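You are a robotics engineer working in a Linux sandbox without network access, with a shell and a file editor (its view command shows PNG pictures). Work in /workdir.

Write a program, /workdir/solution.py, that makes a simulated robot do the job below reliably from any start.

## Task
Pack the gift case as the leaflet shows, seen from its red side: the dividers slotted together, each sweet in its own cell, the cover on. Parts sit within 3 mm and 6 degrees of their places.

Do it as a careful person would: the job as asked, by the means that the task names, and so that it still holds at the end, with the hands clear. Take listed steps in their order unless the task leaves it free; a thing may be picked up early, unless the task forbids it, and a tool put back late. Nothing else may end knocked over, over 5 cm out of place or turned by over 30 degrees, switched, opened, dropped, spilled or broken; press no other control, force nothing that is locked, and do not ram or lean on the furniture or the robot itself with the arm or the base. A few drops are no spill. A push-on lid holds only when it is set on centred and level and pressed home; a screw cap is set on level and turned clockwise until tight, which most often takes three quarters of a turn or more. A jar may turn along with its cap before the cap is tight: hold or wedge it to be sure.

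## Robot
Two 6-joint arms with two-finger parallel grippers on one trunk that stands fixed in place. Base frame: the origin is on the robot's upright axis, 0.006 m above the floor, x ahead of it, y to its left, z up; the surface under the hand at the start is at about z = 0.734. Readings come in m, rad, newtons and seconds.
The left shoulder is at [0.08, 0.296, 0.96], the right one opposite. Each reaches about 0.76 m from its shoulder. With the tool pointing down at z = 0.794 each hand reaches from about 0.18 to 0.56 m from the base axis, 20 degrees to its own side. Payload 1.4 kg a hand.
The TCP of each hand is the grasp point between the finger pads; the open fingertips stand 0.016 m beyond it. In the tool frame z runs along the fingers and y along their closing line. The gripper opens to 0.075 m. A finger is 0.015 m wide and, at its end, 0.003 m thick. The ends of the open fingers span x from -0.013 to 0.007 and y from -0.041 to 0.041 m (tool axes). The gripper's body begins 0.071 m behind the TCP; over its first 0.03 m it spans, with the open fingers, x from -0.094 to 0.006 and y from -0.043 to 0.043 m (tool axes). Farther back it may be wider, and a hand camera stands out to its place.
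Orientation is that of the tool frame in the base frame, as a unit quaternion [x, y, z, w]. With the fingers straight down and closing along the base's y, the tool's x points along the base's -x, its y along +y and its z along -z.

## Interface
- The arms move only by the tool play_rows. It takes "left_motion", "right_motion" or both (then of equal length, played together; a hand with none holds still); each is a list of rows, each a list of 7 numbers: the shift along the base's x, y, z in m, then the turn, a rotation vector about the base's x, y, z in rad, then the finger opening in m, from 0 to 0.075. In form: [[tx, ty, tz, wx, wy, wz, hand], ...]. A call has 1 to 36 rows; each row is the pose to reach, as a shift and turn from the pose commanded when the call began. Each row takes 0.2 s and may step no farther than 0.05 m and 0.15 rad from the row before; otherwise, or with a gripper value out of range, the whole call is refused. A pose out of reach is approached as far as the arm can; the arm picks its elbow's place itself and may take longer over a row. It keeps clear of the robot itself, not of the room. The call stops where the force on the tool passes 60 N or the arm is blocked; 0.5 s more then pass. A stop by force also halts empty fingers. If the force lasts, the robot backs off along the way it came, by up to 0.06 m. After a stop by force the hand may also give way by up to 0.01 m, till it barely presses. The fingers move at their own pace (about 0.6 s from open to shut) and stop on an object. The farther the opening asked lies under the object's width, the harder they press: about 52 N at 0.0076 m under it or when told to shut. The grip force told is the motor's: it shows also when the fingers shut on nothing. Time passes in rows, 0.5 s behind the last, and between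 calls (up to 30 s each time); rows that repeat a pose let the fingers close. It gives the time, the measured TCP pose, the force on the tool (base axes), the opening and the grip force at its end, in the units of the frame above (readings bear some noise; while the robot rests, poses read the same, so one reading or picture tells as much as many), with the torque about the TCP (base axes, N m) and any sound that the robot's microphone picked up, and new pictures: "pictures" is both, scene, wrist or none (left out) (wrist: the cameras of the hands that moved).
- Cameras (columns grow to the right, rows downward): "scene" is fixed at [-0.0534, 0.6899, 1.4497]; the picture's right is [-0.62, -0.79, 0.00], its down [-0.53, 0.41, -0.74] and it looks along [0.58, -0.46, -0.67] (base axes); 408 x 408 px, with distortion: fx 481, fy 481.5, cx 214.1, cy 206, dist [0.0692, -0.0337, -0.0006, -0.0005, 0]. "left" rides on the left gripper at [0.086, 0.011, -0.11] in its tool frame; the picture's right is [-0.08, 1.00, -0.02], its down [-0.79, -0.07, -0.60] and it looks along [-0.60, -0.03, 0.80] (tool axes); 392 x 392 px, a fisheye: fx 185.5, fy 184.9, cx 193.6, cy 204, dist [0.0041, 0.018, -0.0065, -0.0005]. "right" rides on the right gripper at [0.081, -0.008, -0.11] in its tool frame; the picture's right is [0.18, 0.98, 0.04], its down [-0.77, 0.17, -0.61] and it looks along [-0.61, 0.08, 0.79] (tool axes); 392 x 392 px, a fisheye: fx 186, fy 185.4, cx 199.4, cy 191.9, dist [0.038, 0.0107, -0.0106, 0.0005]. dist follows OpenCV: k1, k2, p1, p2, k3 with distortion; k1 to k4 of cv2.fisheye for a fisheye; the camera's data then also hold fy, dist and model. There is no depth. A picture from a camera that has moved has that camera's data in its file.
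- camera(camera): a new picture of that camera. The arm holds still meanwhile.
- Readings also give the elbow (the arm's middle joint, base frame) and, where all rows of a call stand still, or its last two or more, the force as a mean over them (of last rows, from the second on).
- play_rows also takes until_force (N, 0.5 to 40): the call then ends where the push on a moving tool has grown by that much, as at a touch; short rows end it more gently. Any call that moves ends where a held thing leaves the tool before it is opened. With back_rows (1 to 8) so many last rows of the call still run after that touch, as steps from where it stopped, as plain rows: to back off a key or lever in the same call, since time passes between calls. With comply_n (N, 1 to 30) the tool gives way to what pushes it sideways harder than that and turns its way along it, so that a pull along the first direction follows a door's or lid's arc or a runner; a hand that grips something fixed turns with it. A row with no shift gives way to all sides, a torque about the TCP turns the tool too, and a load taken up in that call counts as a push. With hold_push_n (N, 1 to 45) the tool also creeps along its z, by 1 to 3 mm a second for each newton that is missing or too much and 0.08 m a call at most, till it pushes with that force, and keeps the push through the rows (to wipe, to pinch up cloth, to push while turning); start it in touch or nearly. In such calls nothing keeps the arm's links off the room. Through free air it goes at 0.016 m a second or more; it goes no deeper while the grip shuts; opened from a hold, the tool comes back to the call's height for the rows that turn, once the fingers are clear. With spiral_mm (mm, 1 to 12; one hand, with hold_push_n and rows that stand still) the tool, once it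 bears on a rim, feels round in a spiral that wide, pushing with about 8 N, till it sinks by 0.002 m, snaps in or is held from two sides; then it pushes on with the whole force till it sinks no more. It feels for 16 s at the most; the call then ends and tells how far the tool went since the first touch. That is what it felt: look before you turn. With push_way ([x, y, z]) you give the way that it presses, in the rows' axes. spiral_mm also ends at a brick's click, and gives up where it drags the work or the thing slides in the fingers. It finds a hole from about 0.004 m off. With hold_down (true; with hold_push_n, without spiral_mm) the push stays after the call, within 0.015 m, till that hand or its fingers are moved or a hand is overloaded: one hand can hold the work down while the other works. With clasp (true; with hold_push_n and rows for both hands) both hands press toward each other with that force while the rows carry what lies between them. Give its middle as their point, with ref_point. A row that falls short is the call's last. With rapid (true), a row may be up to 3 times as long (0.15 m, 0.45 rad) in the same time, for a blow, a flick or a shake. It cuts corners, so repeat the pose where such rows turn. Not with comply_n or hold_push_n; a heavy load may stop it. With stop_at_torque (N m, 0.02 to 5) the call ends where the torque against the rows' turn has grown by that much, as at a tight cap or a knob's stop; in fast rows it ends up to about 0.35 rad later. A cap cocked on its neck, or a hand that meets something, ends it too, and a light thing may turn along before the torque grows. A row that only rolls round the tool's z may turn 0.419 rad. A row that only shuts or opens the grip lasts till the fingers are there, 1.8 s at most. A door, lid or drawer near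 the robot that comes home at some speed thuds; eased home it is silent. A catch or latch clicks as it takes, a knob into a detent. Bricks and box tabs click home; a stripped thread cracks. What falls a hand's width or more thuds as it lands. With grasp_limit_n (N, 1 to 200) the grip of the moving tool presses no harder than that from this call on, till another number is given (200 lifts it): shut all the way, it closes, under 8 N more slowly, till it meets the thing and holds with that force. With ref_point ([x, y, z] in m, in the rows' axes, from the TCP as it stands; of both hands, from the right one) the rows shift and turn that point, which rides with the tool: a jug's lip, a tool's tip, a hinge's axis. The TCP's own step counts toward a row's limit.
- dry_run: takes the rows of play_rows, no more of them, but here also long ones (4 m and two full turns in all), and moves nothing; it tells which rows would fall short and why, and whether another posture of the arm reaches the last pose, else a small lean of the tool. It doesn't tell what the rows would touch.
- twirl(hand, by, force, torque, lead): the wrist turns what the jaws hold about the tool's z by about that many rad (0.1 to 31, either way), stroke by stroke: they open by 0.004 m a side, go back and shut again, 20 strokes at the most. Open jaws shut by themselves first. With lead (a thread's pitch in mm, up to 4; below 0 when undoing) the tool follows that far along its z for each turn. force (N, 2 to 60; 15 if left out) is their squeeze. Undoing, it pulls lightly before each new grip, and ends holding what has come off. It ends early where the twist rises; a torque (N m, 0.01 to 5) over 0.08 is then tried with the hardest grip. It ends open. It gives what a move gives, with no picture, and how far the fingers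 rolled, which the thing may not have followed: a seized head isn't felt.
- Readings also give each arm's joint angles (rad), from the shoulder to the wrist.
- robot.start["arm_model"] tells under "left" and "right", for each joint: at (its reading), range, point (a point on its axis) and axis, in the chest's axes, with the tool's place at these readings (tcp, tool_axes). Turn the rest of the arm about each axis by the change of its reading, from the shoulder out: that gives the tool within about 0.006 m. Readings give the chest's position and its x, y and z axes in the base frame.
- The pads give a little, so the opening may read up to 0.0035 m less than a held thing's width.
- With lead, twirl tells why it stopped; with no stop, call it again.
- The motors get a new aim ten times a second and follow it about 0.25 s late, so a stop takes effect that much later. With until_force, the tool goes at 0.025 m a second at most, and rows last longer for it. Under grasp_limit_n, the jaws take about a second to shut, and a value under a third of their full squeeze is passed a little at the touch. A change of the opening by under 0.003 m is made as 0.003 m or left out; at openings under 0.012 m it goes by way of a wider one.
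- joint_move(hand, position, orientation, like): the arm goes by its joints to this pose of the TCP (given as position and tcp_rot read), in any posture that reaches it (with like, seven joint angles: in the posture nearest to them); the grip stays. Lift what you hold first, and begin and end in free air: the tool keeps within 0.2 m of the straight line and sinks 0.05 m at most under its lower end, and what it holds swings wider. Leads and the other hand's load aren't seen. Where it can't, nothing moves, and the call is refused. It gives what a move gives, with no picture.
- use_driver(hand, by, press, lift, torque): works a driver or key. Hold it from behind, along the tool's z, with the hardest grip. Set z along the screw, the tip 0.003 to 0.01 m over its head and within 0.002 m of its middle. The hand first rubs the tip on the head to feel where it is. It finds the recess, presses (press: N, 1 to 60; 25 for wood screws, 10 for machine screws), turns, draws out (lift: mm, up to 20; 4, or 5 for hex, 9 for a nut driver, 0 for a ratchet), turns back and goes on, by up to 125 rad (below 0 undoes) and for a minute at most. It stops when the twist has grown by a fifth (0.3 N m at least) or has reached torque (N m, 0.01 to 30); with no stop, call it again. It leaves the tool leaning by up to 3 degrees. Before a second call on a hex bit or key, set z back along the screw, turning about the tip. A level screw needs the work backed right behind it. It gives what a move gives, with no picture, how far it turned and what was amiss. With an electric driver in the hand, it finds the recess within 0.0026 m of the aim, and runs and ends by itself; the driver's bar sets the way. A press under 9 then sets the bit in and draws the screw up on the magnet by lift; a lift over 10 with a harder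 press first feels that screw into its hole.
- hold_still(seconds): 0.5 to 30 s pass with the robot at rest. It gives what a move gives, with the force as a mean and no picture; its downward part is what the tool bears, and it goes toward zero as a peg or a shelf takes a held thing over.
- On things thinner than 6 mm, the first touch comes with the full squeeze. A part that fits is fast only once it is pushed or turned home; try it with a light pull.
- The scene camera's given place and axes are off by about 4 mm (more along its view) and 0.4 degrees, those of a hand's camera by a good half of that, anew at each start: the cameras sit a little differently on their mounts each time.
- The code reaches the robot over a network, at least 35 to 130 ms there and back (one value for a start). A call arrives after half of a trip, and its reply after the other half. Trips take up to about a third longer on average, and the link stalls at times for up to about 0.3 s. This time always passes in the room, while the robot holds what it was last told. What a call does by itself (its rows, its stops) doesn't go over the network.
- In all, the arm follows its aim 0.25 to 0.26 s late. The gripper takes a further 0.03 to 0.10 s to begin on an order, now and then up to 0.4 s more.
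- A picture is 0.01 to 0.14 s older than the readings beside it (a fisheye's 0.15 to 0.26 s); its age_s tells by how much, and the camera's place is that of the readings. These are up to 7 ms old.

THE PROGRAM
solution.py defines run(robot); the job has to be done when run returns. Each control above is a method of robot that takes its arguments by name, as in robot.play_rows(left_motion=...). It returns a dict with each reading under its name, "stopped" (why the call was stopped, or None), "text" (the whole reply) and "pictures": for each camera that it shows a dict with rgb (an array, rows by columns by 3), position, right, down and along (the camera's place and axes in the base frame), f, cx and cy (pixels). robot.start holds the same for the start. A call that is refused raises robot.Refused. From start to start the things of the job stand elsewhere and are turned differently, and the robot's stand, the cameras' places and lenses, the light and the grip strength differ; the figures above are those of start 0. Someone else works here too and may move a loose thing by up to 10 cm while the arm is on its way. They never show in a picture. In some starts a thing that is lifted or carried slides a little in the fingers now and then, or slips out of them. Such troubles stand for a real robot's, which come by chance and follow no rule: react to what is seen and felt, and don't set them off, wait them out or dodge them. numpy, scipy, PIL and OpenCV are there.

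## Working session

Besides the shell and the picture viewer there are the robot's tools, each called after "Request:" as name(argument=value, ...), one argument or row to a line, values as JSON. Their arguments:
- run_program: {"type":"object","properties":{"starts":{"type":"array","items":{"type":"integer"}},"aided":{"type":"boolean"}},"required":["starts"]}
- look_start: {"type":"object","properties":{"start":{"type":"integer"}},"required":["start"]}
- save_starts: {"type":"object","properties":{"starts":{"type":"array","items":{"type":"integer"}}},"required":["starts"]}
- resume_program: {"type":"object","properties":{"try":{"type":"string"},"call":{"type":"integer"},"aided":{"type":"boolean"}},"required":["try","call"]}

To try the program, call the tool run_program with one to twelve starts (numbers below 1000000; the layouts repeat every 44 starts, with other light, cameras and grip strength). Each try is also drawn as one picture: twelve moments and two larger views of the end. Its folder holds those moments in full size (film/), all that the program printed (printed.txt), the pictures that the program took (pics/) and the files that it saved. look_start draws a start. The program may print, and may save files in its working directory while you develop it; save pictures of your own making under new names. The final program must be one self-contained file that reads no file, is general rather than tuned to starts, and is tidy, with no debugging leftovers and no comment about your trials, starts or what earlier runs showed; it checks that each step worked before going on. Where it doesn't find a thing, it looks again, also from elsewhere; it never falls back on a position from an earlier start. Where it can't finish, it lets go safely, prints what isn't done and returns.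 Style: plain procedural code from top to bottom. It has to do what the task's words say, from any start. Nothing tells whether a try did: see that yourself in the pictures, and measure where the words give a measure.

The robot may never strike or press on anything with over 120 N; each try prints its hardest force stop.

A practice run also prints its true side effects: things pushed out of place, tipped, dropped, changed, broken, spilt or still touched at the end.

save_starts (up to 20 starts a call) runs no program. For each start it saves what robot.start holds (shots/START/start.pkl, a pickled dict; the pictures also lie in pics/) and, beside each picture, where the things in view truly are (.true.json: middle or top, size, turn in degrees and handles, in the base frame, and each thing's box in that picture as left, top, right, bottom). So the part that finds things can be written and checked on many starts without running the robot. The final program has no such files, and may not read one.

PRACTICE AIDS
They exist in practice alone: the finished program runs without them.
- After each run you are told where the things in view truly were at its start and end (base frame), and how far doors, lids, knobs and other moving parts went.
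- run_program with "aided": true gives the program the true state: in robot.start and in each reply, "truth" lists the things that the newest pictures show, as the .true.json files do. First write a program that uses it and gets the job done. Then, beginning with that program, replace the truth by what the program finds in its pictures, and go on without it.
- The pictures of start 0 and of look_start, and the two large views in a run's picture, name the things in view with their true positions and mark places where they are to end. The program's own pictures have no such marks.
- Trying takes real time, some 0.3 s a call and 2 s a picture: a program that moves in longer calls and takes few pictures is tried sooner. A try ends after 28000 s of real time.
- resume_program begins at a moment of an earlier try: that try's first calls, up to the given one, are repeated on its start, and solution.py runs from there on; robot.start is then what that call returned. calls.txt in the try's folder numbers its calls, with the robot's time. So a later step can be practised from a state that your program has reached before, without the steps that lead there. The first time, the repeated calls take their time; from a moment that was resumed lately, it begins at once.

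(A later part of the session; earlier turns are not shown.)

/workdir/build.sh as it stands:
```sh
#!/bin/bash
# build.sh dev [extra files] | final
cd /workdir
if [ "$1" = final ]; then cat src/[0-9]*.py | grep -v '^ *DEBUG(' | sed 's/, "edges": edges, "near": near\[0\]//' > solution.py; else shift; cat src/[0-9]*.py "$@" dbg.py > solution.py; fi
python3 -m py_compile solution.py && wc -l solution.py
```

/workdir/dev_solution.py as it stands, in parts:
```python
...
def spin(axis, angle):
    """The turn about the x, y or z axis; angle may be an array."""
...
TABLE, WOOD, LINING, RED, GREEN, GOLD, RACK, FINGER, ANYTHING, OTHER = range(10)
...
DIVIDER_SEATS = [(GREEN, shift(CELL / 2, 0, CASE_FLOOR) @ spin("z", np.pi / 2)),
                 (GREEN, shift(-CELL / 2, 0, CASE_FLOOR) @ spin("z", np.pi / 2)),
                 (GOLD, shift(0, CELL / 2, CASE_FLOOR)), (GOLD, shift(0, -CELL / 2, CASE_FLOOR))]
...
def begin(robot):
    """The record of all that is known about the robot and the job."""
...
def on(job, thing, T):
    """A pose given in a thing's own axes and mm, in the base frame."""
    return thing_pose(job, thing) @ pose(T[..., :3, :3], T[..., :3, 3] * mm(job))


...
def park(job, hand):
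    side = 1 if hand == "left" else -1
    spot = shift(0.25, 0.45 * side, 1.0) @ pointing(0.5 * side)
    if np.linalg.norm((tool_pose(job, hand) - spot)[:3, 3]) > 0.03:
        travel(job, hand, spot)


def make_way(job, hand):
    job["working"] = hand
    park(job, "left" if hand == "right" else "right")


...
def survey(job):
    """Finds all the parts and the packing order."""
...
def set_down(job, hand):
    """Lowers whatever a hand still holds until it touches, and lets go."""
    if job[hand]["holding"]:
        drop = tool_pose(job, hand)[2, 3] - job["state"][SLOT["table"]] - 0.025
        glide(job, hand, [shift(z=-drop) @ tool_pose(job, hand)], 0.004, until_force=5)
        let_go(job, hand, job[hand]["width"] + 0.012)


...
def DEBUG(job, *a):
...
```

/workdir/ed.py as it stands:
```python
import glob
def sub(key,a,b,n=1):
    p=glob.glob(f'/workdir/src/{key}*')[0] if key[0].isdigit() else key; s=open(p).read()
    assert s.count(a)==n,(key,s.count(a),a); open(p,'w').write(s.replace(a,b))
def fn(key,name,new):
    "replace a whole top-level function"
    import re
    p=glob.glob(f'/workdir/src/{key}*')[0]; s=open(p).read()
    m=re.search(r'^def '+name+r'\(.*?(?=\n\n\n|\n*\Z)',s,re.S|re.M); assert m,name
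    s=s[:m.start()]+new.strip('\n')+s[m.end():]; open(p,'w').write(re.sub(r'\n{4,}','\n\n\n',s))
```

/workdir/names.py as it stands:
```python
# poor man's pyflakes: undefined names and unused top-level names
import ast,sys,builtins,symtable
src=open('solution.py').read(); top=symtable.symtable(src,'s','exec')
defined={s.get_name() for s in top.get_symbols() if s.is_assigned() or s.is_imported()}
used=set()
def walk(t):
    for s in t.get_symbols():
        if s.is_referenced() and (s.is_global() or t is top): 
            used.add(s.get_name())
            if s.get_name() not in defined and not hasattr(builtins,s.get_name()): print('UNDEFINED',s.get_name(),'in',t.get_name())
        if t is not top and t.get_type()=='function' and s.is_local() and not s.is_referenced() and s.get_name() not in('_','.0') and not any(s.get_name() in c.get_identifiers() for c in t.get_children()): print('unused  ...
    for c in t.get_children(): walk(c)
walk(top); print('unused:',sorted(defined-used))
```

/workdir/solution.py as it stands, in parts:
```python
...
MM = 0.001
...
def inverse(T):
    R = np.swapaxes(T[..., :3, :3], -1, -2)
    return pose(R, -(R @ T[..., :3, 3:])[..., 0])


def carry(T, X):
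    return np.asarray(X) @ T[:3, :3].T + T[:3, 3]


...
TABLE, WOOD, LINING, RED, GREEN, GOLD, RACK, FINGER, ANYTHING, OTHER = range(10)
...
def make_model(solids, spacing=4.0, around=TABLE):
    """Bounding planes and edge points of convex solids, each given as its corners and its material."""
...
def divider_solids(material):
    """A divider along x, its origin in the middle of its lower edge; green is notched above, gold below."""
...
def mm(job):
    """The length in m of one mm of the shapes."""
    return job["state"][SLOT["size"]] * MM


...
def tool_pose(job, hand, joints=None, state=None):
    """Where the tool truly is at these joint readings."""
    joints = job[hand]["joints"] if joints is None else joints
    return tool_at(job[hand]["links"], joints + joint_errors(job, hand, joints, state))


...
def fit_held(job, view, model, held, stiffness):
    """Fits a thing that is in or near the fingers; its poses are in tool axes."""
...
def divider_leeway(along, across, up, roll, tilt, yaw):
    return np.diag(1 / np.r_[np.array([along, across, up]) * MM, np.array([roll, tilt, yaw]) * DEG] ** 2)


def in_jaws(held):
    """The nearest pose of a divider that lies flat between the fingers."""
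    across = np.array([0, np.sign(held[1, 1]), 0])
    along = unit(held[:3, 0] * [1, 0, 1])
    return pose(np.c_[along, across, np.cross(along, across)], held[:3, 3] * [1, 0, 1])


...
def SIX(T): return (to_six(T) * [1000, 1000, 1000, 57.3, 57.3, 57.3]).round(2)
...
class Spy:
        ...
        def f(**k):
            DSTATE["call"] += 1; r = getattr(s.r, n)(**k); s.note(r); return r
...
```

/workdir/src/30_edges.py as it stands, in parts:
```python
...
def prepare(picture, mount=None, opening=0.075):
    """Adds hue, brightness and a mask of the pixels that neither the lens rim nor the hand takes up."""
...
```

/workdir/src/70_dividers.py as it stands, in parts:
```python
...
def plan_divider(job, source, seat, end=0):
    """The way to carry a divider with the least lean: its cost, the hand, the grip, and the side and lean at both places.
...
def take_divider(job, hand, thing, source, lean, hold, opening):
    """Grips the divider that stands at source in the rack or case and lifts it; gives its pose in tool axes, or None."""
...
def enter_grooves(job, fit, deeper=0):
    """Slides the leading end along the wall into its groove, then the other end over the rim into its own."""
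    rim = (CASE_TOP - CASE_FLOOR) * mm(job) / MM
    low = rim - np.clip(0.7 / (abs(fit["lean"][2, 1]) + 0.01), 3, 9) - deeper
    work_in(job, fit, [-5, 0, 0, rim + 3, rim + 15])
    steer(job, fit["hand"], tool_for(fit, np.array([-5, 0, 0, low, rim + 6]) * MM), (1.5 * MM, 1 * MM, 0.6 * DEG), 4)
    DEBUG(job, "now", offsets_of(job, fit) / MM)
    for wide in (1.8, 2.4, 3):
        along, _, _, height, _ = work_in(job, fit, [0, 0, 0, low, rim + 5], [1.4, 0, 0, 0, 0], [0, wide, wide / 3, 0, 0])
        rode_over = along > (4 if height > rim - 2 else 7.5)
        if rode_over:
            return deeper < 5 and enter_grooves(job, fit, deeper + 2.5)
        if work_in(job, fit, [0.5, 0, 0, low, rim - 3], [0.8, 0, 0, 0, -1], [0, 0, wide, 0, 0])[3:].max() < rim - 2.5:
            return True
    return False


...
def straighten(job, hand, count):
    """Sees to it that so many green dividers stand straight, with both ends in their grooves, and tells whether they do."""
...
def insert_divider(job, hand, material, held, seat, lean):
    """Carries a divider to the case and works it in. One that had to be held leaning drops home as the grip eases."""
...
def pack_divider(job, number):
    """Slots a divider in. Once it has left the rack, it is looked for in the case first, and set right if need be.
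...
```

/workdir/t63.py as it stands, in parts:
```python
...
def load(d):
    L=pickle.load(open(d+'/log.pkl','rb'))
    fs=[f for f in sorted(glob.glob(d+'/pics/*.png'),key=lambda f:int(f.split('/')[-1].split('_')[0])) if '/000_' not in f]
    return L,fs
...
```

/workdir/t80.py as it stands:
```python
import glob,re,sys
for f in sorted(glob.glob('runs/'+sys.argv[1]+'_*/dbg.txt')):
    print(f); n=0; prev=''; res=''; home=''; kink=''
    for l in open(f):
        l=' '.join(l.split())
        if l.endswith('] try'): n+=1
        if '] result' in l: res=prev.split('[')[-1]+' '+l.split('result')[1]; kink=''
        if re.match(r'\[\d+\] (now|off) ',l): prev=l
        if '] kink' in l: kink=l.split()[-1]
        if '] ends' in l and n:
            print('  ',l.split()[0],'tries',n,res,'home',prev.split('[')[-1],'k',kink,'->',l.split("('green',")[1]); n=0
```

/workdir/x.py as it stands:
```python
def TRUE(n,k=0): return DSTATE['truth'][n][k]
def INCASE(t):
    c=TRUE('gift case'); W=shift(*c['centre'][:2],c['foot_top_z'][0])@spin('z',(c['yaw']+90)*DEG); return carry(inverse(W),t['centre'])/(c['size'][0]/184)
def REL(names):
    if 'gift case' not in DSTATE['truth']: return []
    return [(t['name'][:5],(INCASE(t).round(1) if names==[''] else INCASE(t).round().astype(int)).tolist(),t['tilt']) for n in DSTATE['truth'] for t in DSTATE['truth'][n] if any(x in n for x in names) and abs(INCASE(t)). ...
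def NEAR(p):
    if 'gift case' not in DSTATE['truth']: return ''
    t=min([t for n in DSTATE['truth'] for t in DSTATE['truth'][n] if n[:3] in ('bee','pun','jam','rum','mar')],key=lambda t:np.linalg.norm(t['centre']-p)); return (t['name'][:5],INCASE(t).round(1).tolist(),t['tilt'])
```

```bash
cd /workdir && grep -v "fit \| mv " runs/078_start256/dbg.txt | sed -n '/\] try/,/kink/p' | sed '/kink/q' | sed 's/  */ /g' | cut -c1-110
```

```text
[47] try
[48] off [-5. 0. 0. 23.56 35.56] [0 0 0 0 0] 0 [-4.97 -3.47 -3.58 18.66 29.09]
[49] off [-5. 0. 0. 23.56 35.56] [0 0 0 0 0] 0.2116 [-5.82 2.18 2.99 23.93 35.86]
[50] now [-5. 0. 0. 23.56 35.56] [0 0 0 0 0] 0.05636 [-5.28 0.62 1.2 22.44 34.05]
[53] now [-4.56 0.41 -0.3 16.84 25.22]
[54] off [ 0. 0. 0. 17.56 25.56] [0. 1.8 0.6 0. 0. ] 0.05636 [ 4.22 1.55 3.45 18.61 24.56]
[55] off [ 0. 0. 0. 17.56 25.56] [0. 1.8 0.6 0. 0. ] -0.09378 [ 4.8 2.19 4.42 18.42 24.87]
[56] now [ 0. 0. 0. 17.56 25.56] [0. 1.8 0.6 0. 0. ] -0.292 [ 5.46 0.57 2.46 18.52 24.4 ]
[57] now [ 0.5 0. 0. 17.56 17.56] [0. 0. 1.8 0. 0. ] -0.292 [ 6.59 0.41 0.21 19.47 17.25]
[58] now [ 0. 0. 0. 17.56 25.56] [0. 2.4 0.8 0. 0. ] -0.292 [ 4.74 -1.76 -1.37 18.29 23.03]
[59] now [ 0.5 0. 0. 17.56 17.56] [0. 0. 2.4 0. 0. ] -0.292 [ 6.71 -0.8 -0.84 19.2 17.89]
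[60] now [ 0. 0. 0. 17.56 25.56] [0. 3. 1. 0. 0.] -0.292 [ 5.85 -1.52 -0.64 18.54 23.51]
[61] now [ 0.5 0. 0. 17.56 17.56] [0 0 3 0 0] -0.292 [ 7.07 -0.47 -0.67 19.84 17.23]
[61] result False [('green', [25, -9, 35], 12)]
[63] try
[64] off [-5. 0. 0. 23.56 35.56] [0 0 0 0 0] 0 [-7.95 -2.01 -2.53 24.22 35.91]
[65] now [-5. 0. 0. 23.56 35.56] [0 0 0 0 0] 0.1362 [-6.88 -0.48 -0.38 21.33 33.38]
[69] now [-2.5 0.08 1.2 12.31 20.57]
[70] off [ 0. 0. 0. 17.56 25.56] [0. 1.8 0.6 0. 0. ] 0.1362 [ 6.47 3.7 6.77 19.04 25.23]
[71] off [ 0. 0. 0. 17.56 25.56] [0. 1.8 0.6 0. 0. ] -0.1779 [ 6.83 4.47 6.31 18.72 24.56]
[72] off [ 0. 0. 0. 17.56 25.56] [0. 1.8 0.6 0. 0. ] -0.5013 [ 7.34 2.48 3.85 18.12 23.82]
[73] off [ 0. 0. 0. 17.56 25.56] [0. 1.8 0.6 0. 0. ] -0.6911 [ 7.78 1.25 2.45 19.39 24.36]
[74] now [ 0. 0. 0. 17.56 25.56] [0. 1.8 0.6 0. 0. ] -0.8023 [ 6.92 -0.87 -0.85 19.07 24.79]
[75] off [-5. 0. 0. 23.56 35.56] [0 0 0 0 0] -0.8023 [ -3.82 -11.33 -14.76 15.48 26.26]
[76] now [-5. 0. 0. 23.56 35.56] [0 0 0 0 0] -0.01967 [-7.68 0.19 -0.75 25.96 39.12]
[80] now [-3.22 -2. -1.53 9.25 19.8 ]
[81] off [ 0. 0. 0. 15.06 25.56] [0. 1.8 0.6 0. 0. ] -0.01967 [ 2.28 2.87 4.02 19.34 29.91]
[82] off [ 0. 0. 0. 15.06 25.56] [0. 1.8 0.6 0. 0. ] -0.2264 [ 3.03 3.23 3.81 18.28 27.76]
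[83] off [ 0. 0. 0. 15.06 25.56] [0. 1.8 0.6 0. 0. ] -0.4374 [ 3.55 1.81 2.41 19.06 28.27]
[84] now [ 0. 0. 0. 15.06 25.56] [0. 1.8 0.6 0. 0. ] -0.564 [ 3.81 0.78 1.11 18.39 27.56]
[85] now [ 0.5 0. 0. 15.06 17.56] [0. 0. 1.8 0. 0. ] -0.564 [ 4.6 0.16 -0.7 19.66 20.62]
[86] off [ 0. 0. 0. 15.06 25.56] [0. 2.4 0.8 0. 0. ] -0.564 [ 2.73 -3.1 -3.7 18.24 27.48]
[87] now [ 0. 0. 0. 15.06 25.56] [0. 2.4 0.8 0. 0. ] -0.36 [ 4.35 -0.5 -0.4 18.25 27.3 ]
[88] now [ 0.5 0. 0. 15.06 17.56] [0. 0. 2.4 0. 0. ] -0.36 [ 5.15 0.67 0.04 18.63 20.16]
[89] now [ 0. 0. 0. 15.06 25.56] [0. 3. 1. 0. 0.] -0.36 [ 2.5 1.18 1.32 18.42 27.03]
[90] now [ 0.5 0. 0. 15.06 17.56] [0 0 3 0 0] -0.36 [ 5.86 1.13 0.34 19.37 20.62]
[90] result False [('green', [26, -4, 37], 13)]
[92] try
[93] off [-5. 0. 0. 23.56 35.56] [0 0 0 0 0] 0 [-6.79 -1.74 -2.9 21.75 32.3 ]
[94] off [-5. 0. 0. 23.56 35.56] [0 0 0 0 0] 0.1394 [-5.2 3.48 3.9 26.35 38.21]
[95] now [-5. 0. 0. 23.56 35.56] [0 0 0 0 0] -0.08193 [-4.63 -1.48 -1.66 18.97 30.82]
[99] now [-3.58 -2.16 -1.91 12.57 20.91]
[100] now [ 0. 0. 0. 17.56 25.56] [0. 1.8 0.6 0. 0. ] -0.08193 [ 2.63 0.48 1.52 19.1 25.08]
[101] off [ 0.5 0. 0. 17.56 17.56] [0. 0. 1.8 0. 0. ] -0.08193 [ 6.16 2.59 3.83 18.92 17.31]
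[102] off [ 0.5 0. 0. 17.56 17.56] [0. 0. 1.8 0. 0. ] -0.2745 [ 4.61 1.94 2.62 19.44 18.15]
[103] now [ 0.5 0. 0. 17.56 17.56] [0. 0. 1.8 0. 0. ] -0.4115 [ 4.91 0.73 1.05 18.55 16.36]
[104] off [ 0. 0. 0. 17.56 25.56] [0. 2.4 0.8 0. 0. ] -0.4115 [ 4.39 -3.28 -2.79 18.16 22.95]
[105] now [ 0. 0. 0. 17.56 25.56] [0. 2.4 0.8 0. 0. ] -0.2295 [ 5.91 -0.68 -0.27 18.12 23.23]
[106] now [ 0.5 0. 0. 17.56 17.56] [0. 0. 2.4 0. 0. ] -0.2295 [ 7.47 1.14 0.87 19.39 17.02]
[107] now [ 0. 0. 0. 17.56 25.56] [0. 3. 1. 0. 0.] -0.2295 [ 5.56 -0.37 0.8 18.25 23.54]
[108] now [ 0.5 0. 0. 17.56 17.56] [0 0 3 0 0] -0.2295 [ 7.38 1.53 1.95 19.47 17.14]
[108] result False [('green', [28, -8, 36], 12)]
[110] try
[111] off [-5. 0. 0. 23.56 35.56] [0 0 0 0 0] 0 [-6.72 -3.72 -4.41 18.72 29.94]
[112] now [-5. 0. 0. 23.56 35.56] [0 0 0 0 0] 0.2438 [-6.02 1.14 1.73 22.28 34.64]
[116] now [-3.7 0.39 0.3 17.07 26.15]
[117] off [ 0. 0. 0. 17.56 25.56] [0. 1.8 0.6 0. 0. ] 0.2438 [ 6.41 4.21 7.15 18.29 24.31]
[118] off [ 0. 0. 0. 17.56 25.56] [0. 1.8 0.6 0. 0. ] -0.09674 [ 7.27 2.47 4.68 18.22 23.91]
[119] off [ 0. 0. 0. 17.56 25.56] [0. 1.8 0.6 0. 0. ] -0.3112 [ 7.39 2.76 4.59 17.99 23.15]
[120] off [ 0. 0. 0. 17.56 25.56] [0. 1.8 0.6 0. 0. ] -0.5319 [ 7.42 1.61 2.39 18.68 23.77]
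[121] now [ 0. 0. 0. 17.56 25.56] [0. 1.8 0.6 0. 0. ] -0.652 [ 6.7 0.01 0.5 17.98 23.91]
[122] now [ 0.5 0. 0. 17.56 17.56] [0. 0. 1.8 0. 0. ] -0.652 [ 5.87 -1. -2.39 18.98 16.49]
[123] off [ 0. 0. 0. 17.56 25.56] [0. 2.4 0.8 0. 0. ] -0.652 [ 3.71 -5.43 -6.09 17.63 22.28]
[124] off [ 0. 0. 0. 17.56 25.56] [0. 2.4 0.8 0. 0. ] -0.3063 [ 5.53 -3.3 -2.71 18.03 23.45]
[125] now [ 0. 0. 0. 17.56 25.56] [0. 2.4 0.8 0. 0. ] -0.1261 [ 5.73 -0.66 0.07 18.32 23.96]
[126] off [ 0.5 0. 0. 17.56 17.56] [0. 0. 2.4 0. 0. ] -0.1261 [ 7.6 2.82 3.43 19.62 17.07]
[127] off [ 0.5 0. 0. 17.56 17.56] [0. 0. 2.4 0. 0. ] -0.3136 [ 5.95 2.55 2.52 19.65 17.16]
[128] off [ 0.5 0. 0. 17.56 17.56] [0. 0. 2.4 0. 0. ] -0.4659 [ 5.6 1.65 1.97 19.68 17.02]
[129] now [ 0.5 0. 0. 17.56 17.56] [0. 0. 2.4 0. 0. ] -0.5747 [ 5.75 0.03 -0.37 19.33 16.35]
[130] off [ 0. 0. 0. 17.56 25.56] [0. 3. 1. 0. 0.] -0.5747 [ 3.18 -4.41 -5.16 18.5 23.77]
[131] off [ 0. 0. 0. 17.56 25.56] [0. 3. 1. 0. 0.] -0.2875 [ 5.47 -2.76 -2.59 18.55 24.16]
[132] now [ 0. 0. 0. 17.56 25.56] [0. 3. 1. 0. 0.] -0.127 [ 4.95 -0.14 0.37 18.59 24.91]
[133] off [-5. 0. 0. 23.56 35.56] [0 0 0 0 0] -0.127 [ 0.55 1.89 3.22 20.25 30.86]
[134] off [-5. 0. 0. 23.56 35.56] [0 0 0 0 0] -0.2803 [-4.73 -3.06 -3.2 18.23 29.35]
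[135] off [-5. 0. 0. 23.56 35.56] [0 0 0 0 0] -0.09236 [-5.64 -1.66 -2.2 20.19 32.13]
[136] off [-5. 0. 0. 23.56 35.56] [0 0 0 0 0] 0.02327 [-5.2 -2.97 -3.3 18.76 30.62]
[137] off [-5. 0. 0. 23.56 35.56] [0 0 0 0 0] 0.2111 [-6.03 3.13 3.51 25.82 38.99]
[138] now [-5. 0. 0. 23.56 35.56] [0 0 0 0 0] 0.01181 [-4.18 -0.3 -0.29 21.07 33.39]
[142] now [-4.66 2.19 2.58 13.7 24.46]
[143] now [ 0. 0. 0. 15.06 25.56] [0. 1.8 0.6 0. 0. ] 0.01181 [ 2. 0.75 1.66 16.73 26.33]
[144] off [ 0.5 0. 0. 15.06 17.56] [0. 0. 1.8 0. 0. ] 0.01181 [ 3.59 2.77 2.76 15.96 19.25]
[145] now [ 0.5 0. 0. 15.06 17.56] [0. 0. 1.8 0. 0. ] -0.154 [ 2.31 2.22 1.37 16.21 19.32]
[146] now [ 0. 0. 0. 15.06 25.56] [0. 2.4 0.8 0. 0. ] -0.154 [ 2.49 0.83 1.71 13.86 23.01]
[147] now [ 0.5 0. 0. 15.06 17.56] [0. 0. 2.4 0. 0. ] -0.154 [ 4.01 1.43 0.42 15.74 18.91]
[148] now [ 0. 0. 0. 15.06 25.56] [0. 3. 1. 0. 0.] -0.154 [ 2.5 1.3 2.05 14.03 22.4 ]
[149] now [ 0.5 0. 0. 15.06 17.56] [0 0 3 0 0] -0.154 [ 3.37 1.96 1.29 16.57 19.01]
[149] result False [('green', [27, -1, 35], 12)]
[151] try
[152] off [-5. 0. 0. 23.56 35.56] [0 0 0 0 0] 0 [-6.28 -2.58 -3.06 20.28 30.26]
[153] off [-5. 0. 0. 23.56 35.56] [0 0 0 0 0] 0.1692 [-7.35 3.22 3.67 22.57 34. ]
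[154] now [-5. 0. 0. 23.56 35.56] [0 0 0 0 0] -0.0374 [-5.84 -1.17 -0.8 17.78 28.65]
[158] now [-5.91 4.57 4.55 25.53 35.51]
[159] now [ 0. 0. 0. 17.56 25.56] [0. 1.8 0.6 0. 0. ] -0.0374 [ 2.18 0.87 1.97 14.96 21.36]
[160] off [ 0.5 0. 0. 17.56 17.56] [0. 0. 1.8 0. 0. ] -0.0374 [ 4.77 1.99 2.36 18.91 17.96]
[161] now [ 0.5 0. 0. 17.56 17.56] [0. 0. 1.8 0. 0. ] -0.1678 [ 3.89 1.53 1.52 14.13 13.42]
[161] result True [('green', [26, 0, 32], 13)]
[162] now [ 0. 0. 0. 16.31 16.31] [0. 0. 0. 0. 0.] -0.1678 [ 1.61 0.27 -0.26 15.02 14.02]
[163] kink [0.56 0.71] 0.7122
```

```bash
cd /workdir && PYTHONPATH=. python3 - <<'E'
from ed import *
sub('70','''0.01), 3, 9) - deeper''','''0.01), 5.5, 9) - deeper''')
E
cat > x7.py <<'E'
def ONE(job, A, B):
    global HANDS
    keep, HANDS = HANDS, ("right",)
    try: return plan_divider(job, A, B)
    finally: HANDS = keep
def run(robot):
    job = begin(robot); survey(job)
    try:
        DEBUG(job, "STEP", "green")
        pack_divider(job, 0)
        for k in range(10):
            src, seat = DIVIDER_SEATS[k % 2][1], DIVIDER_SEATS[1 - k % 2][1]; job["packed"].discard(0)
            cost, hand, hold, ((side, lean), (ss, sl)) = ONE(job, on(job, "case", src), on(job, "case", seat))
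            make_way(job, hand)
            held = take_divider(job, hand, "case", src @ spin("z", side), lean, hold, 0.02)
            if held is None: print("not taken", k); break
            insert_divider(job, hand, GREEN, held, seat @ spin("z", ss), sl)
            keep = DIVIDER_SEATS[0]; DIVIDER_SEATS[0] = (GREEN, seat)
            ok = straighten(job, hand, 1); DIVIDER_SEATS[0] = keep
            if not ok: print("not straight", k); break
    except Trouble as t: print(t)
    for hand in HANDS: set_down(job, hand); park(job, hand)
E
./build.sh dev x.py x7.py
```

```text
2046 solution.py
```

Request:
run_program(
  starts=[256,36,442,2],
  aided=true,
)

```text
start 256: the program ran to its end; ended at 973 s after 340 calls; force stops 0; side effects: none; picture: runs/079_start256/film.png
truly, at the start (base frame, m): green divider middle [0.414, -0.208, 0.752], turned -93.0 degrees; gold divider middle [0.472, -0.212, 0.752], turned -93.0 degrees; green divider middle [0.443, -0.21, 0.752], turned -93.0 degrees; gold divider middle [0.501, -0.213, 0.752], turned -93.0 degrees; beehive sweet middle [0.532, 0.439, 0.755], turned 33.0 degrees; punch cake middle [0.64, 0.411, 0.753], turned -130.0 degrees; jam biscuit middle [0.471, 0.44, 0.751], turned 179.0 degrees; rum ball middle [0.636, 0.33, 0.754], turned 112.0 degrees; marzipan dome middle [0.454, 0.296, 0.754], turned -180.0 degrees; punch cake middle [0.559, 0.256, 0.753], turned -107.0 degrees; jam biscuit middle [0.458, 0.362, 0.751], turned -166.0 degrees; rum ball middle [0.615, 0.247, 0.754], turned -63.0 degrees; beehive sweet middle [0.547, 0.334, 0.755], turned 171.0 degrees; clear cover middle [0.653, -0.279, 0.759], turned -76.0 degrees; divider rack middle [0.457, -0.211, 0.742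], turned -93.0 degrees; gift case middle [0.598, 0.049, 0.749], turned -94.0 degrees
truly, at the end (base frame, m): green divider middle [0.576, 0.046, 0.754], turned 84.0 degrees; gold divider middle [0.472, -0.212, 0.752], turned -93.0 degrees; green divider middle [0.443, -0.21, 0.752], turned -93.0 degrees; gold divider middle [0.501, -0.213, 0.752], turned -93.0 degrees; beehive sweet middle [0.532, 0.439, 0.755], turned 33.0 degrees; punch cake middle [0.64, 0.411, 0.753], turned -130.0 degrees; jam biscuit middle [0.471, 0.44, 0.751], turned 179.0 degrees; rum ball middle [0.636, 0.33, 0.754], turned 112.0 degrees; marzipan dome middle [0.454, 0.296, 0.754], turned -180.0 degrees; punch cake middle [0.559, 0.256, 0.753], turned -107.0 degrees; jam biscuit middle [0.458, 0.362, 0.751], turned -166.0 degrees; rum ball middle [0.615, 0.247, 0.754], turned -63.0 degrees; beehive sweet middle [0.547, 0.334, 0.755], turned 171.0 degrees; clear cover middle [0.653, -0.279, 0.759], turned -76.0 degrees; divider rack middle [0.457, -0.211, 0.742], turned -93.0 degrees; sweets tray middle [0.547, 0.345, 0.74], turned -92.0 degrees
not straight 0

start 36: the program ran to its end; ended at 1296 s after 522 calls; force stops 0; side effects: none; picture: runs/079_start36/film.png
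truly, at the start (base frame, m): green divider middle [0.414, -0.208, 0.752], turned -93.0 degrees; gold divider middle [0.472, -0.212, 0.752], turned -93.0 degrees; green divider middle [0.443, -0.21, 0.752], turned -93.0 degrees; gold divider middle [0.501, -0.213, 0.752], turned -93.0 degrees; beehive sweet middle [0.532, 0.439, 0.755], turned 33.0 degrees; punch cake middle [0.64, 0.411, 0.753], turned -130.0 degrees; jam biscuit middle [0.471, 0.44, 0.751], turned 179.0 degrees; rum ball middle [0.636, 0.33, 0.754], turned 112.0 degrees; marzipan dome middle [0.454, 0.296, 0.754], turned -180.0 degrees; punch cake middle [0.559, 0.256, 0.753], turned -107.0 degrees; jam biscuit middle [0.458, 0.362, 0.751], turned -166.0 degrees; rum ball middle [0.615, 0.247, 0.754], turned -63.0 degrees; beehive sweet middle [0.547, 0.334, 0.755], turned 171.0 degrees; clear cover middle [0.653, -0.279, 0.759], turned -76.0 degrees; divider rack middle [0.457, -0.211, 0.742], turned -93.0 degrees; gift case middle [0.598, 0.049, 0.749], turned -94.0 degrees
truly, at the end (base frame, m): green divider middle [0.574, -0.045, 0.762], turned 87.0 degrees; gold divider middle [0.471, -0.212, 0.752], turned -93.0 degrees; green divider middle [0.442, -0.21, 0.752], turned -93.0 degrees; gold divider middle [0.5, -0.218, 0.752], turned -93.0 degrees; beehive sweet middle [0.532, 0.439, 0.755], turned 33.0 degrees; punch cake middle [0.64, 0.411, 0.753], turned -130.0 degrees; jam biscuit middle [0.471, 0.44, 0.751], turned 179.0 degrees; rum ball middle [0.636, 0.33, 0.754], turned 112.0 degrees; marzipan dome middle [0.454, 0.296, 0.754], turned -180.0 degrees; punch cake middle [0.559, 0.256, 0.753], turned -107.0 degrees; jam biscuit middle [0.458, 0.362, 0.751], turned -166.0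 degrees; rum ball middle [0.615, 0.247, 0.754], turned -63.0 degrees; beehive sweet middle [0.547, 0.334, 0.755], turned 171.0 degrees; clear cover middle [0.653, -0.279, 0.759], turned -76.0 degrees; sweets tray middle [0.547, 0.345, 0.74], turned -92.0 degrees; divider rack middle [0.456, -0.211, 0.742], turned -93.0 degrees
not straight 2

start 442: the program ran to its end; ended at 880 s after 434 calls; force stops 0; side effects: none; picture: runs/079_start442/film.png
truly, at the start (base frame, m): green divider middle [0.507, -0.271, 0.763], turned -82.0 degrees; gold divider middle [0.565, -0.263, 0.763], turned -82.0 degrees; green divider middle [0.536, -0.267, 0.763], turned -82.0 degrees; gold divider middle [0.594, -0.259, 0.763], turned -82.0 degrees; beehive sweet middle [0.478, 0.352, 0.766], turned 151.0 degrees; punch cake middle [0.606, 0.235, 0.765], turned -104.0 degrees; jam biscuit middle [0.545, 0.218, 0.763], turned -140.0 degrees; rum ball middle [0.444, 0.274, 0.766], turned 42.0 degrees; marzipan dome middle [0.402, 0.301, 0.765], turned 70.0 degrees; punch cake middle [0.533, 0.353, 0.765], turned -147.0 degrees; jam biscuit middle [0.46, 0.19, 0.763], turned -79.0 degrees; rum ball middle [0.552, 0.309, 0.766], turned 77.0 degrees; beehive sweet middle [0.511, 0.253, 0.766], turned -147.0 degrees; clear cover middle [0.727, -0.235, 0.771], turned -90.0 degrees; sweets tray middle [0.505, 0.279, 0.751], turned -65.0 degrees; divider rack middle [0.55, -0.265, 0.753], turned -82.0 degrees
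truly, at the end (base frame, m): green divider middle [0.609, 0.016, 0.762], turned 94.0 degrees; gold divider middle [0.565, -0.263, 0.763], turned -82.0 degrees; green divider middle [0.536, -0.267, 0.763], turned -82.0 degrees; gold divider middle [0.594, -0.259, 0.763], turned -82.0 degrees; beehive sweet middle [0.478, 0.352, 0.766], turned 151.0 degrees; punch cake middle [0.606, 0.235, 0.765], turned -104.0 degrees; jam biscuit middle [0.545, 0.218, 0.763], turned -140.0 degrees; rum ball middle [0.444, 0.274, 0.766], turned 42.0 degrees; marzipan dome middle [0.402, 0.301, 0.765], turned 70.0 degrees; punch cake middle [0.533, 0.353, 0.765], turned -147.0 degrees; jam biscuit middle [0.46, 0.19, 0.763], turned -79.0 degrees; rum ball middle [0.552, 0.309, 0.766], turned 77.0 degrees; beehive sweet middle [0.511, 0.253, 0.766], turned -147.0 degrees; clear cover middle [0.727, -0.235, 0.771], turned -90.0 degrees; sweets tray middle [0.505, 0.279, 0.751], turned -65.0 degrees; divider rack middle [0.55, -0.265, 0.753], turned -82.0 degrees

start 2: the program ran to its end; ended at 1438 s after 590 calls; force stops 0; side effects: none; picture: runs/079_start2/film.png
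truly, at the start (base frame, m): green divider middle [0.507, -0.271, 0.763], turned -82.0 degrees; gold divider middle [0.565, -0.263, 0.763], turned -82.0 degrees; green divider middle [0.536, -0.267, 0.763], turned -82.0 degrees; gold divider middle [0.594, -0.259, 0.763], turned -82.0 degrees; beehive sweet middle [0.477, 0.352, 0.766], turned 151.0 degrees; punch cake middle [0.606, 0.236, 0.765], turned -104.0 degrees; jam biscuit middle [0.545, 0.218, 0.763], turned -140.0 degrees; rum ball middle [0.444, 0.274, 0.766], turned 42.0 degrees; marzipan dome middle [0.402, 0.301, 0.765], turned 70.0 degrees; punch cake middle [0.533, 0.353, 0.765], turned -147.0 degrees; jam biscuit middle [0.46, 0.19, 0.763], turned -79.0 degrees; rum ball middle [0.552, 0.309, 0.766], turned 77.0 degrees; beehive sweet middle [0.511, 0.254, 0.766], turned -147.0 degrees; clear cover middle [0.727, -0.235, 0.771], turned -90.0 degrees; sweets tray middle [0.505, 0.279, 0.751], turned -65.0 degrees; divider rack middle [0.551, -0.265, 0.753], turned -82.0 degrees
truly, at the end (base frame, m): green divider middle [0.597, 0.013, 0.771], turned 95.0 degrees; gold divider middle [0.565, -0.263, 0.763], turned -82.0 degrees; green divider middle [0.536, -0.267, 0.763], turned -82.0 degrees; gold divider middle [0.595, -0.259, 0.763], turned -82.0 degrees; beehive sweet middle [0.477, 0.352, 0.766], turned 151.0 degrees; punch cake middle [0.606, 0.236, 0.765], turned -104.0 degrees; jam biscuit middle [0.545, 0.218, 0.763], turned -140.0 degrees; rum ball middle [0.444, 0.274, 0.766], turned 42.0 degrees; marzipan dome middle [0.402, 0.301, 0.765], turned 70.0 degrees; punch cake middle [0.533, 0.353, 0.765], turned -147.0 degrees; jam biscuit middle [0.46, 0.19, 0.763], turned -79.0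 degrees; rum ball middle [0.552, 0.309, 0.766], turned 77.0 degrees; beehive sweet middle [0.511, 0.254, 0.766], turned -147.0 degrees; clear cover middle [0.727, -0.235, 0.771], turned -90.0 degrees; sweets tray middle [0.505, 0.279, 0.751], turned -65.0 degrees; divider rack middle [0.551, -0.265, 0.753], turned -82.0 degrees
not straight 5
```

```bash
cd /workdir; python3 t80.py 079 | sed "s/\[('green', //"
```

```text
runs/079_start2/dbg.txt
   [81] tries 2  4.59 1.26 1.07 12.88 13.84]  True [27, -1, 33], 13)] home  1.47 -0.24 -0.76 13.87 13.58] k 0.495 ->  [28, 0, 15], 0)]
   [153] tries 3  3.63 0.35 0.93 7.09 10.83]  True [-28, 0, 27], 3)] home  2.11 -0.72 -0.39 0.37 -0.42] k 0.8295 ->  [-28, 1, 15], 0)]
   [187] tries 1  4.43 0.94 1.24 15.54 17.27]  True [27, -1, 33], 13)] home  1.87 0.17 -0.62 15.19 15.58] k 0.2941 ->  [29, 0, 15], 0)]
   [220] tries 1  2.56 0.23 0.14 7.39 12.09]  True [-28, 0, 24], 2)] home  1.43 -0.76 -0.79 0.46 -0.04] k 0.721 ->  [-29, 0, 15], 0)]
   [252] tries 1  4.75 1.54 1.96 15.84 17.46]  True [27, -1, 33], 14)] home  1.71 0.21 0.07 15.82 15.69] k 0.06185 ->  [29, 0, 15], 0)]
   [283] tries 1  4.16 1.15 0.23 7.89 13.46]  True [-31, 2, 30], 3)] home -0.29 0.9 1.38 -1.05 0.21] k 1.578 ->  [-29, -1, 19], 3)]
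   [569] tries 10  4.4 2.27 -1.75 18.49 21.16]  False [18, 1, 39], 15)] home  4.4 2.27 -1.75 18.49 21.16] k  ->  [7, 3, 25], 93)]
runs/079_start256/dbg.txt
   [69] tries 1  4.44 1.37 1.33 13.08 14.61]  True [27, 0, 32], 14)] home  1. -0.17 -0.94 13.45 14.06] k 0.4905 ->  [29, 0, 16], 0)]
   [293] tries 10 7.31 0.5 2.4 5.68 8.02]  True [-33, -1, 32], 7)] home -3.92 1.07 -0.07 3.36 6.67] k  ->  [-36, 12, 31], 9)]
runs/079_start36/dbg.txt
   [98] tries 2  1.92 2.04 1.36 16.32 17.98]  True [26, -1, 34], 12)] home -0.79 -0.01 -1.2 16.46 16.39] k 1.13 ->  [29, -1, 16], 0)]
   [173] tries 3  5.32 -0.42 -0.12 5.81 9.95]  True [-30, -1, 32], 7)] home  3.19 -1.14 -0.59 1.41 0.27] k  ->  [-28, 1, 19], 3)]
   [244] tries 1  0.75 1.69 1.26 9. 16.08]  True [27, 2, 34], 14)] home  0.69 0.04 -1.45 13.21 13.1 ] k  ->  [28, 0, 16], 0)]
   [493] tries 10  9.81 -1.51 1.43 2.97 10.52]  True [-26, 4, 33], 3)] home  3.42 -0.26 1.16 1.23 1.72] k  ->  [-28, 13, 31], 5)]
runs/079_start442/dbg.txt
   [63] tries 1  3.94 0.37 -0.24 15.13 15.87]  True [27, -1, 32], 13)] home  1.16 -1.11 -1.66 14.84 14.84] k 0.6629 ->  [28, -1, 15], 0)]
   [101] tries 1  2.13 1.09 -0.27 8.92 15.86]  True [-28, 1, 32], 2)] home -1.79 1.62 1.65 -3.74 -0.55] k 0.5026 ->  [-27, 0, 15], 0)]
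   [131] tries 1  2.39 1.84 1.56 15.05 16.85]  True [27, -1, 33], 12)] home  0.29 1.6 0.87 14.72 14.73] k 0.8984 ->  [29, -1, 15], 0)]
   [167] tries 1  3.46 1.68 0.25 10.08 16.38]  True [-29, 1, 32], 2)] home -1.77 0.83 0.69 -3.71 -0.54] k 0.5267 ->  [-28, 0, 15], 0)]
   [199] tries 1  2.34 1.74 1. 14.67 15.23]  True [27, -1, 32], 12)] home  0.27 1.47 -0.09 14.56 14.66] k 1.359 ->  [28, -1, 15], 0)]
   [233] tries 1  1.46 0.37 -0.55 6.59 13.44]  True [-28, 1, 29], 2)] home -1.79 0.81 0.43 -4.26 -1.46] k 0.6119 ->  [-28, 0, 15], 0)]
   [266] tries 1  4.43 1.16 1.24 14.76 15.44]  True [27, -1, 32], 12)] home  1.34 0.43 -0.11 15.12 15.46] k 0.4175 ->  [28, 0, 15], 0)]
   [332] tries 3  2.75 0.93 -0.68 11.53 16.99]  True [-28, 1, 29], 2)] home -0.6 -0.56 -0.85 -0.9 -0.1 ] k 0.07057 ->  [-28, -1, 15], 0)]
   [365] tries 1  2.6 0.36 0.32 15.38 16.81]  True [27, -1, 33], 12)] home  0.76 -0.05 -0.93 15.29 14.9 ] k 1.956 ->  [29, -1, 15], 0)]
   [398] tries 1  0.71 1.6 0.57 5.89 12.72]  True [-30, 1, 28], 2)] home -1.18 -0.76 -0.53 -0.64 0.86] k 0.2682 ->  [-28, 0, 18], 3)]
   [433] tries 1  4.71 1.68 1.49 14.75 15.17]  True [26, -1, 33], 12)] home  2.32 0.55 -0.7 15.28 14.6 ] k 1.386 ->  [28, -1, 15], 0)]
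```

```bash
cd /workdir && cp -r src bak/src_079 && grep -n "def fit_pose" -A48 src/30_edges.py && cat > t81.py <<'E'
import sys,glob,pickle,cv2,numpy as np,re
from solution import *
np.set_printoptions(precision=1)
for d in sorted(glob.glob('runs/'+sys.argv[1]+'*')):
    log=pickle.load(open(d+'/log.pkl','rb')); pics=[p for p in sorted(glob.glob(d+'/pics/*.png'),key=lambda p:int(p.split('/')[-1].split('_')[0])) if not p.split('/')[-1].startswith('000')]
    print(d); model=make_model(divider_solids(GREEN),2,ANYTHING); last=''
    for l,p in zip(log,pics):
        first=last!='watch_divider'; last=l['who']
        if l['who']!='watch_divider' or not first: continue
        job=l['job']; h=l['view']['hand']
        v=prepare(dict(l['view'],rgb=cv2.imread(p)[...,::-1]),job[h]['mount'],job[h]['width'])
        T0=l['fits'][0][4].copy(); T0[:3,3]*=mm(job)/MM; held=job[h]['mount']@T0
        t=max([t for t in l['truth'] if t['name']=='green divider'],key=lambda t:t['centre'][2])
        out=[]
        for lee in ((2,.4,.6,.4,.4,.4),(4,.4,4,.4,3,.4)):
            H=held
            for _ in range(1 if lee[0]==2 else 3): f=fit_held(job,v,model,in_jaws(H),divider_leeway(*lee)); H=f['pose']
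            W=tool_pose(job,h)@H; e=carry(inverse(W),np.array(t['centre']))*1000-[0,0,10]
            out.append('%s pitch %.1f sh %.2f'%(e,SIX(inverse(held)@H)[4],f['share']))
        print(l['call'],'vis' if held[0,3]>0 else 'hid',' | '.join(out))
E
python3 t81.py '07[89]'
```

```text
144:def fit_pose(view, model, expected, stiffness, hint=np.eye(4)):
145-    """The model's pose in the camera's axes, how well it is fixed, and the share of its edges that were found."""
146-    random, T, reach = np.random.default_rng(0), expected @ hint, None
147-    for stage in range(4):
148-        edges = visible_edges(view, model, T)
149-        count = len(edges["points"])
150-        edges = chosen(edges, edges["alone"] if stage == 3 else random.permutation(count)[:200])
151-        if len(edges["points"]) < 8:
152-            return {"pose": T, "information": np.zeros((6, 6)), "share": 0.0}
153-        J, prior = edge_slopes(view, edges, T), to_six(inverse(T) @ expected)
154-        if stage == 0:
155-            reach = np.clip(np.ceil(2.5 * np.sqrt((J * np.linalg.solve(stiffness, J.T).T).sum(1).mean())), 6, 36)
156-        else:
157-            reach = (0, 10, 7, 2)[stage]
158-        place, merit = edge_candidates(view, edges, T, reach, 4 if stage < 3 else 2)
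159-        x, hops = np.zeros((1, 6)), ((reach / 2, 4), (4, 3), (2.5,), ())[stage]
160-        for hop in hops:
161-            root = np.linalg.cholesky(np.linalg.inv(stiffness + 6 * J.T @ J / len(J) / hop ** 2))
162-            x = np.r_[x, x[random.integers(len(x), size=60)] + random.normal(size=(60, 6)) @ root.T]
163-            x, score, _, _ = settle(x, J, place, merit, stiffness, prior, np.geomspace(max(hop / 2.5, 1), 0.8, 6))
164-            x = x[np.argsort(-score)[:3]]
165-        x, _, information, near = settle(x[:1], J, place, merit, stiffness, prior, [0.8] * 3 + [0.6] * 3)
166-        T = T @ from_six(x[0])
167-    return {"pose": T, "information": information[0], "share": np.mean(near[0] > 0.2), "edges": edges, "near": near[0]}
168-
169-
170-def shows_colour(view, model, T):
171-    """Any clutter may pass for the outline of a sweet, so the colour of its kind has to show within it too."""
172-    looks = sample(view["looks"], project(view, carry(T, lathe([(5, z) for z in range(12, 25, 2)]) * MM))) * [2, 1, 1]
173-    hue, brightness = np.split(MATERIALS[model["materials"][0], 0] * [2, 1, 1], [2])
174-    return (np.percentile(looks[:, :2] @ unit(hue), 85) > min(0.6 * np.linalg.norm(hue), 0.9)
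175-            and np.percentile(looks[:, 2], 25) < brightness[0] + 0.7)
176-
177-
178-def depth_doubt(model, T):
179-    """The outline of a sweet is soft, so its apparent size tells little of how far away it is."""
180-    sight = np.r_[inverse(T)[:3, 3] - model["points"].mean(0), 0, 0, 0] * 0.025 * (model["around"] == CLUTTER)
181-    return np.outer(sight, sight)
182-
183-
runs/078_start2
47 vis [-2.3 -2.7  0.2] pitch 0.0 sh 0.99 | [-3.5 -2.6 -3. ] pitch 2.4 sh 0.97
104 vis [-1.5 -1.8 -0.8] pitch 0.0 sh 0.99 | [-2.5 -1.7 -4.9] pitch 2.8 sh 0.98
runs/078_start256
47 vis [-1.2 -3.  -2.7] pitch 0.0 sh 0.94 | [-1.1 -3.  -2.9] pitch 1.6 sh 0.94
194 vis [-1.9 -2.6 -3.6] pitch -0.0 sh 0.95 | [-1.3 -2.5 -6.3] pitch 0.0 sh 0.95
314 vis [-2.8  1.1 -0.1] pitch 0.0 sh 0.94 | [-3.2  1.1 -1.5] pitch 0.8 sh 0.94
413 vis [-9.8  0.2  5.4] pitch -0.0 sh 0.94 | [-10.    0.2   4.4] pitch -1.3 sh 0.95
runs/078_start36
62 vis [-1.2 -0.7 -3.3] pitch -0.0 sh 0.99 | [ 0.2 -0.7  1.6] pitch 2.4 sh 0.99
105 vis [-1.2 -3.  -0.4] pitch 0.0 sh 0.94 | [-2.8 -3.   4.3] pitch 2.2 sh 0.91
131 vis [-2.2  0.2  4.2] pitch 0.0 sh 0.97 | [-2.7  0.1  9.6] pitch 4.7 sh 0.98
142 vis [-2.2  0.1  3.6] pitch 0.1 sh 0.97 | [-2.2  0.   8.3] pitch 4.7 sh 0.96
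154 vis [-4.3  0.8  5.1] pitch -0.0 sh 0.97 | [-5.   0.6 13.9] pitch 0.2 sh 0.98
221 vis [-2.2  1.   6.2] pitch -0.0 sh 0.96 | [-3.1  0.9 13.8] pitch 1.1 sh 0.98
runs/078_start442
47 vis [6.9 3.6 4.5] pitch -0.0 sh 0.99 | [6.5 3.7 3.4] pitch 0.1 sh 0.99
98 vis [-1.2 -0.4 -0. ] pitch -0.0 sh 0.99 | [-1.3 -0.4 -1.2] pitch -1.7 sh 0.97
122 vis [-3.1  1.2  2.8] pitch -0.0 sh 0.93 | [-3.4  1.   7.4] pitch -2.3 sh 0.96
132 vis [-2.   1.5  0.1] pitch -0.0 sh 0.95 | [-1.2  1.3  2.6] pitch -1.4 sh 0.95
152 vis [-2.6  0.5  0.3] pitch -0.0 sh 0.95 | [-2.9  0.4  2.8] pitch -0.2 sh 0.97
204 vis [-1.9 -0.3  1. ] pitch -0.0 sh 0.96 | [-0.7 -0.3  2.1] pitch -2.3 sh 0.97
runs/079_start2
50 vis [ 0.5  2.5 -0.7] pitch 0.0 sh 0.97 | [ 0.1  2.5 -1.9] pitch 0.1 sh 0.96
102 vis [-0.7 -0.6 -3.1] pitch -0.0 sh 0.96 | [-1.4 -0.6 -6. ] pitch -0.9 sh 0.97
167 vis [-0.6 -0.9 -3.5] pitch -0.0 sh 0.97 | [-0.1 -0.9 -1.3] pitch -0.5 sh 0.97
204 vis [-1.2 -0.3 -4.1] pitch 0.0 sh 0.96 | [-2.  -0.3 -7.1] pitch 0.6 sh 0.98
236 vis [-0.9 -1.2 -4.2] pitch 0.0 sh 0.99 | [-2.4 -1.2 -1.2] pitch 1.5 sh 0.97
269 vis [-0.5  0.2 -3.8] pitch 0.0 sh 0.98 | [-1.4  0.2 -6.8] pitch -0.5 sh 0.97
297 vis [-4.7  3.6  1. ] pitch -0.0 sh 1.00 | [-4.4  3.6  2.2] pitch -0.4 sh 1.00
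runs/079_start256
47 vis [-1.1 -2.  -2.5] pitch 0.0 sh 0.94 | [-1.2 -1.9 -6.9] pitch -1.7 sh 0.99
91 hid [ 3.7  0.9 -0.2] pitch 0.0 sh 1.00 | [ 3.3  0.9 -0.4] pitch -0.2 sh 1.00
runs/079_start36
62 vis [-1.5 -3.1 -3.1] pitch 0.0 sh 0.96 | [-1.3 -3.1 -1.5] pitch 1.9 sh 0.96
76 vis [ 0.5 -1.3 -1. ] pitch 0.1 sh 0.97 | [ 0.3 -1.3  0.8] pitch 2.4 sh 0.98
121 hid [ 1.8 -0.6 -1.8] pitch 0.0 sh 1.00 | [-1.6 -0.7 -0.8] pitch -0.7 sh 1.00
204 hid [-2.6 -2.7  0.8] pitch 0.0 sh 0.75 | [-7.5 -2.7  0.9] pitch 0.1 sh 1.00
263 hid [-1.3 -2.7  7.4] pitch -0.0 sh 0.56 | [-1.1 -2.6 10.6] pitch -3.1 sh 0.43
runs/079_start442
47 vis [-0.5 -0.6  1.5] pitch -0.0 sh 0.97 | [ 0.7 -0.5 -0.1] pitch -0.6 sh 0.97
84 vis [-2.1  0.5 -1.1] pitch -0.0 sh 0.97 | [-3.6  0.7 -6.1] pitch 1.7 sh 0.95
114 vis [-2.4 -1.9 -2.2] pitch -0.0 sh 0.97 | [-3.6 -1.8 -5.7] pitch -1.0 sh 0.99
148 vis [-3.6  1.  -1.4] pitch 0.0 sh 0.97 | [-4.1  1.1 -3.8] pitch 1.7 sh 0.96
180 vis [-3.8  0.7 -0.3] pitch -0.0 sh 0.96 | [-3.6  0.6  1.1] pitch -2.2 sh 0.97
216 vis [-4.1  0.7 -0.9] pitch 0.0 sh 0.97 | [-5.1  0.8 -2.9] pitch 4.1 sh 0.98
250 vis [-4.9 -2.5 -0.5] pitch 0.0 sh 0.99 | [-3.1 -2.4 -1.4] pitch -0.7 sh 0.96
283 vis [-3.5  0.3 -1.5] pitch -0.0 sh 0.99 | [-3.7  0.3 -2.7] pitch -0.2 sh 0.97
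296 vis [-2.4 -0.4  0.5] pitch -0.0 sh 0.96 | [-1.5 -0.4  1.7] pitch -1.6 sh 0.96
310 vis [-3.4 -0.5 -1.8] pitch -0.0 sh 0.97 | [-3.5 -0.5 -2.3] pitch -0.4 sh 0.97
349 vis [-2.4 -2.4 -2.1] pitch -0.0 sh 0.97 | [-2.3 -2.4 -2. ] pitch -1.4 sh 0.97
382 vis [-5.  -0.3 -3.4] pitch -0.0 sh 0.99 | [-4.2 -0.1 -7.6] pitch 0.4 sh 0.97
415 vis [-6.5 -0.7 -0.3] pitch 0.0 sh 0.96 | [-4.5 -0.7 -1.7] pitch -0.1 sh 0.97
```

```bash
cd /workdir && ./build.sh final && python3 names.py | grep -v "unused local"; grep -nE "DEBUG|SIX\(|REL\(|NEAR\(|COVER\(|open\(" solution.py; cp solution.py bak/solution_080.py; rm -rf bak/src_080; cp -r src bak/src_080; diff bak/solution_068.py solution.py; awk 'length>140' solution.py | wc -l
```

```text
1943 solution.py
unused: ['run']
1218c1218
< def take_divider(job, hand, thing, source, lean, hold):
---
> def take_divider(job, hand, thing, source, lean, hold, opening):
1220d1219
<     opening = 0.013 if holds_sweets(job) else 0.02
1292c1291
<     low = rim - np.clip(0.7 / (abs(fit["lean"][2, 1]) + 0.01), 3, 9) - deeper
---
>     low = rim - np.clip(0.7 / (abs(fit["lean"][2, 1]) + 0.01), 5.5, 9) - deeper
1333c1332
<         if now[3:].max() < goal + 2 and abs(now[1:3]).max() < 3.5:
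---
>         if now[3:].max() < goal + 2 and abs(now[:3]).max() < 3.5:
1347a1347,1355
> def is_bent(job, hand, held):
>     """Whether the green divider in the hand is seen to be bent, as it is when its far end has missed the groove."""
>     if held[0, 3] < 0:
>         return False
>     view, plane = look(job, hand), within(job, "case", tool_pose(job, hand) @ held)
>     off = [out_of_line(job, view, plane, along * np.sign(held[0, 0])) for along in (CELL / 2, 72)]
>     return np.abs(off).max() > 4
> 
> 
1357c1365
<         let_go(job, hand, 0.02)
---
>         let_go(job, hand, job[hand]["width"] + 0.014)
1423c1431
<     """Carries a divider to the case and works it in. One that had to be held leaning drops home when it is let go."""
---
>     """Carries a divider to the case and works it in. One that had to be held leaning drops home as the grip eases."""
1426c1434
<     for _ in range(7):
---
>     for _ in range(10):
1433c1441
<         if entered and push_home(job, fit):
---
>         if entered and push_home(job, fit) and not (material == GREEN and is_bent(job, hand, held)):
1435c1443,1445
<     slacken(job, hand)
---
>     job[hand]["holding"] = False
>     for opening in (0, 0, (DIVIDER_THICKNESS + 1.3) * mm(job)):
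>         play(job, hand, np.tile(job[hand]["joints"], (3, 1)), opening)
1440c1450,1453
<     """Slots a divider in. Once it has left the rack, it is looked for in the case first, and set right if need be."""
---
>     """Slots a divider in. Once it has left the rack, it is looked for in the case first, and set right if need be.
> 
>     One that stays bowed is wedged between the walls, above the floor; it is taken out and put in anew.
>     """
1447c1460,1462
<         thing, source = "case", inspect_divider(job, hand, material, seat, 0.17 + 0.02 * (attempt % 3)) if taken else None
---
>         thing, source, wedged = "case", None, material == GREEN and not straight
>         if taken:
>             source = seat @ shift(z=5) if wedged else inspect_divider(job, hand, material, seat, 0.17 + 0.02 * (attempt % 3))
1455c1470
<         elif is_home(job, seat, source) and (straight or material == GOLD):
---
>         elif is_home(job, seat, source):
1462c1477,1478
<         held = take_divider(job, hand, thing, source @ spin("z", side), lean, hold) if cost < 1000 else None
---
>         opening = 0.04 if wedged else 0.013 if holds_sweets(job) else 0.02
>         held = take_divider(job, hand, thing, source @ spin("z", side), lean, hold, opening) if cost < 1000 else None
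1
```

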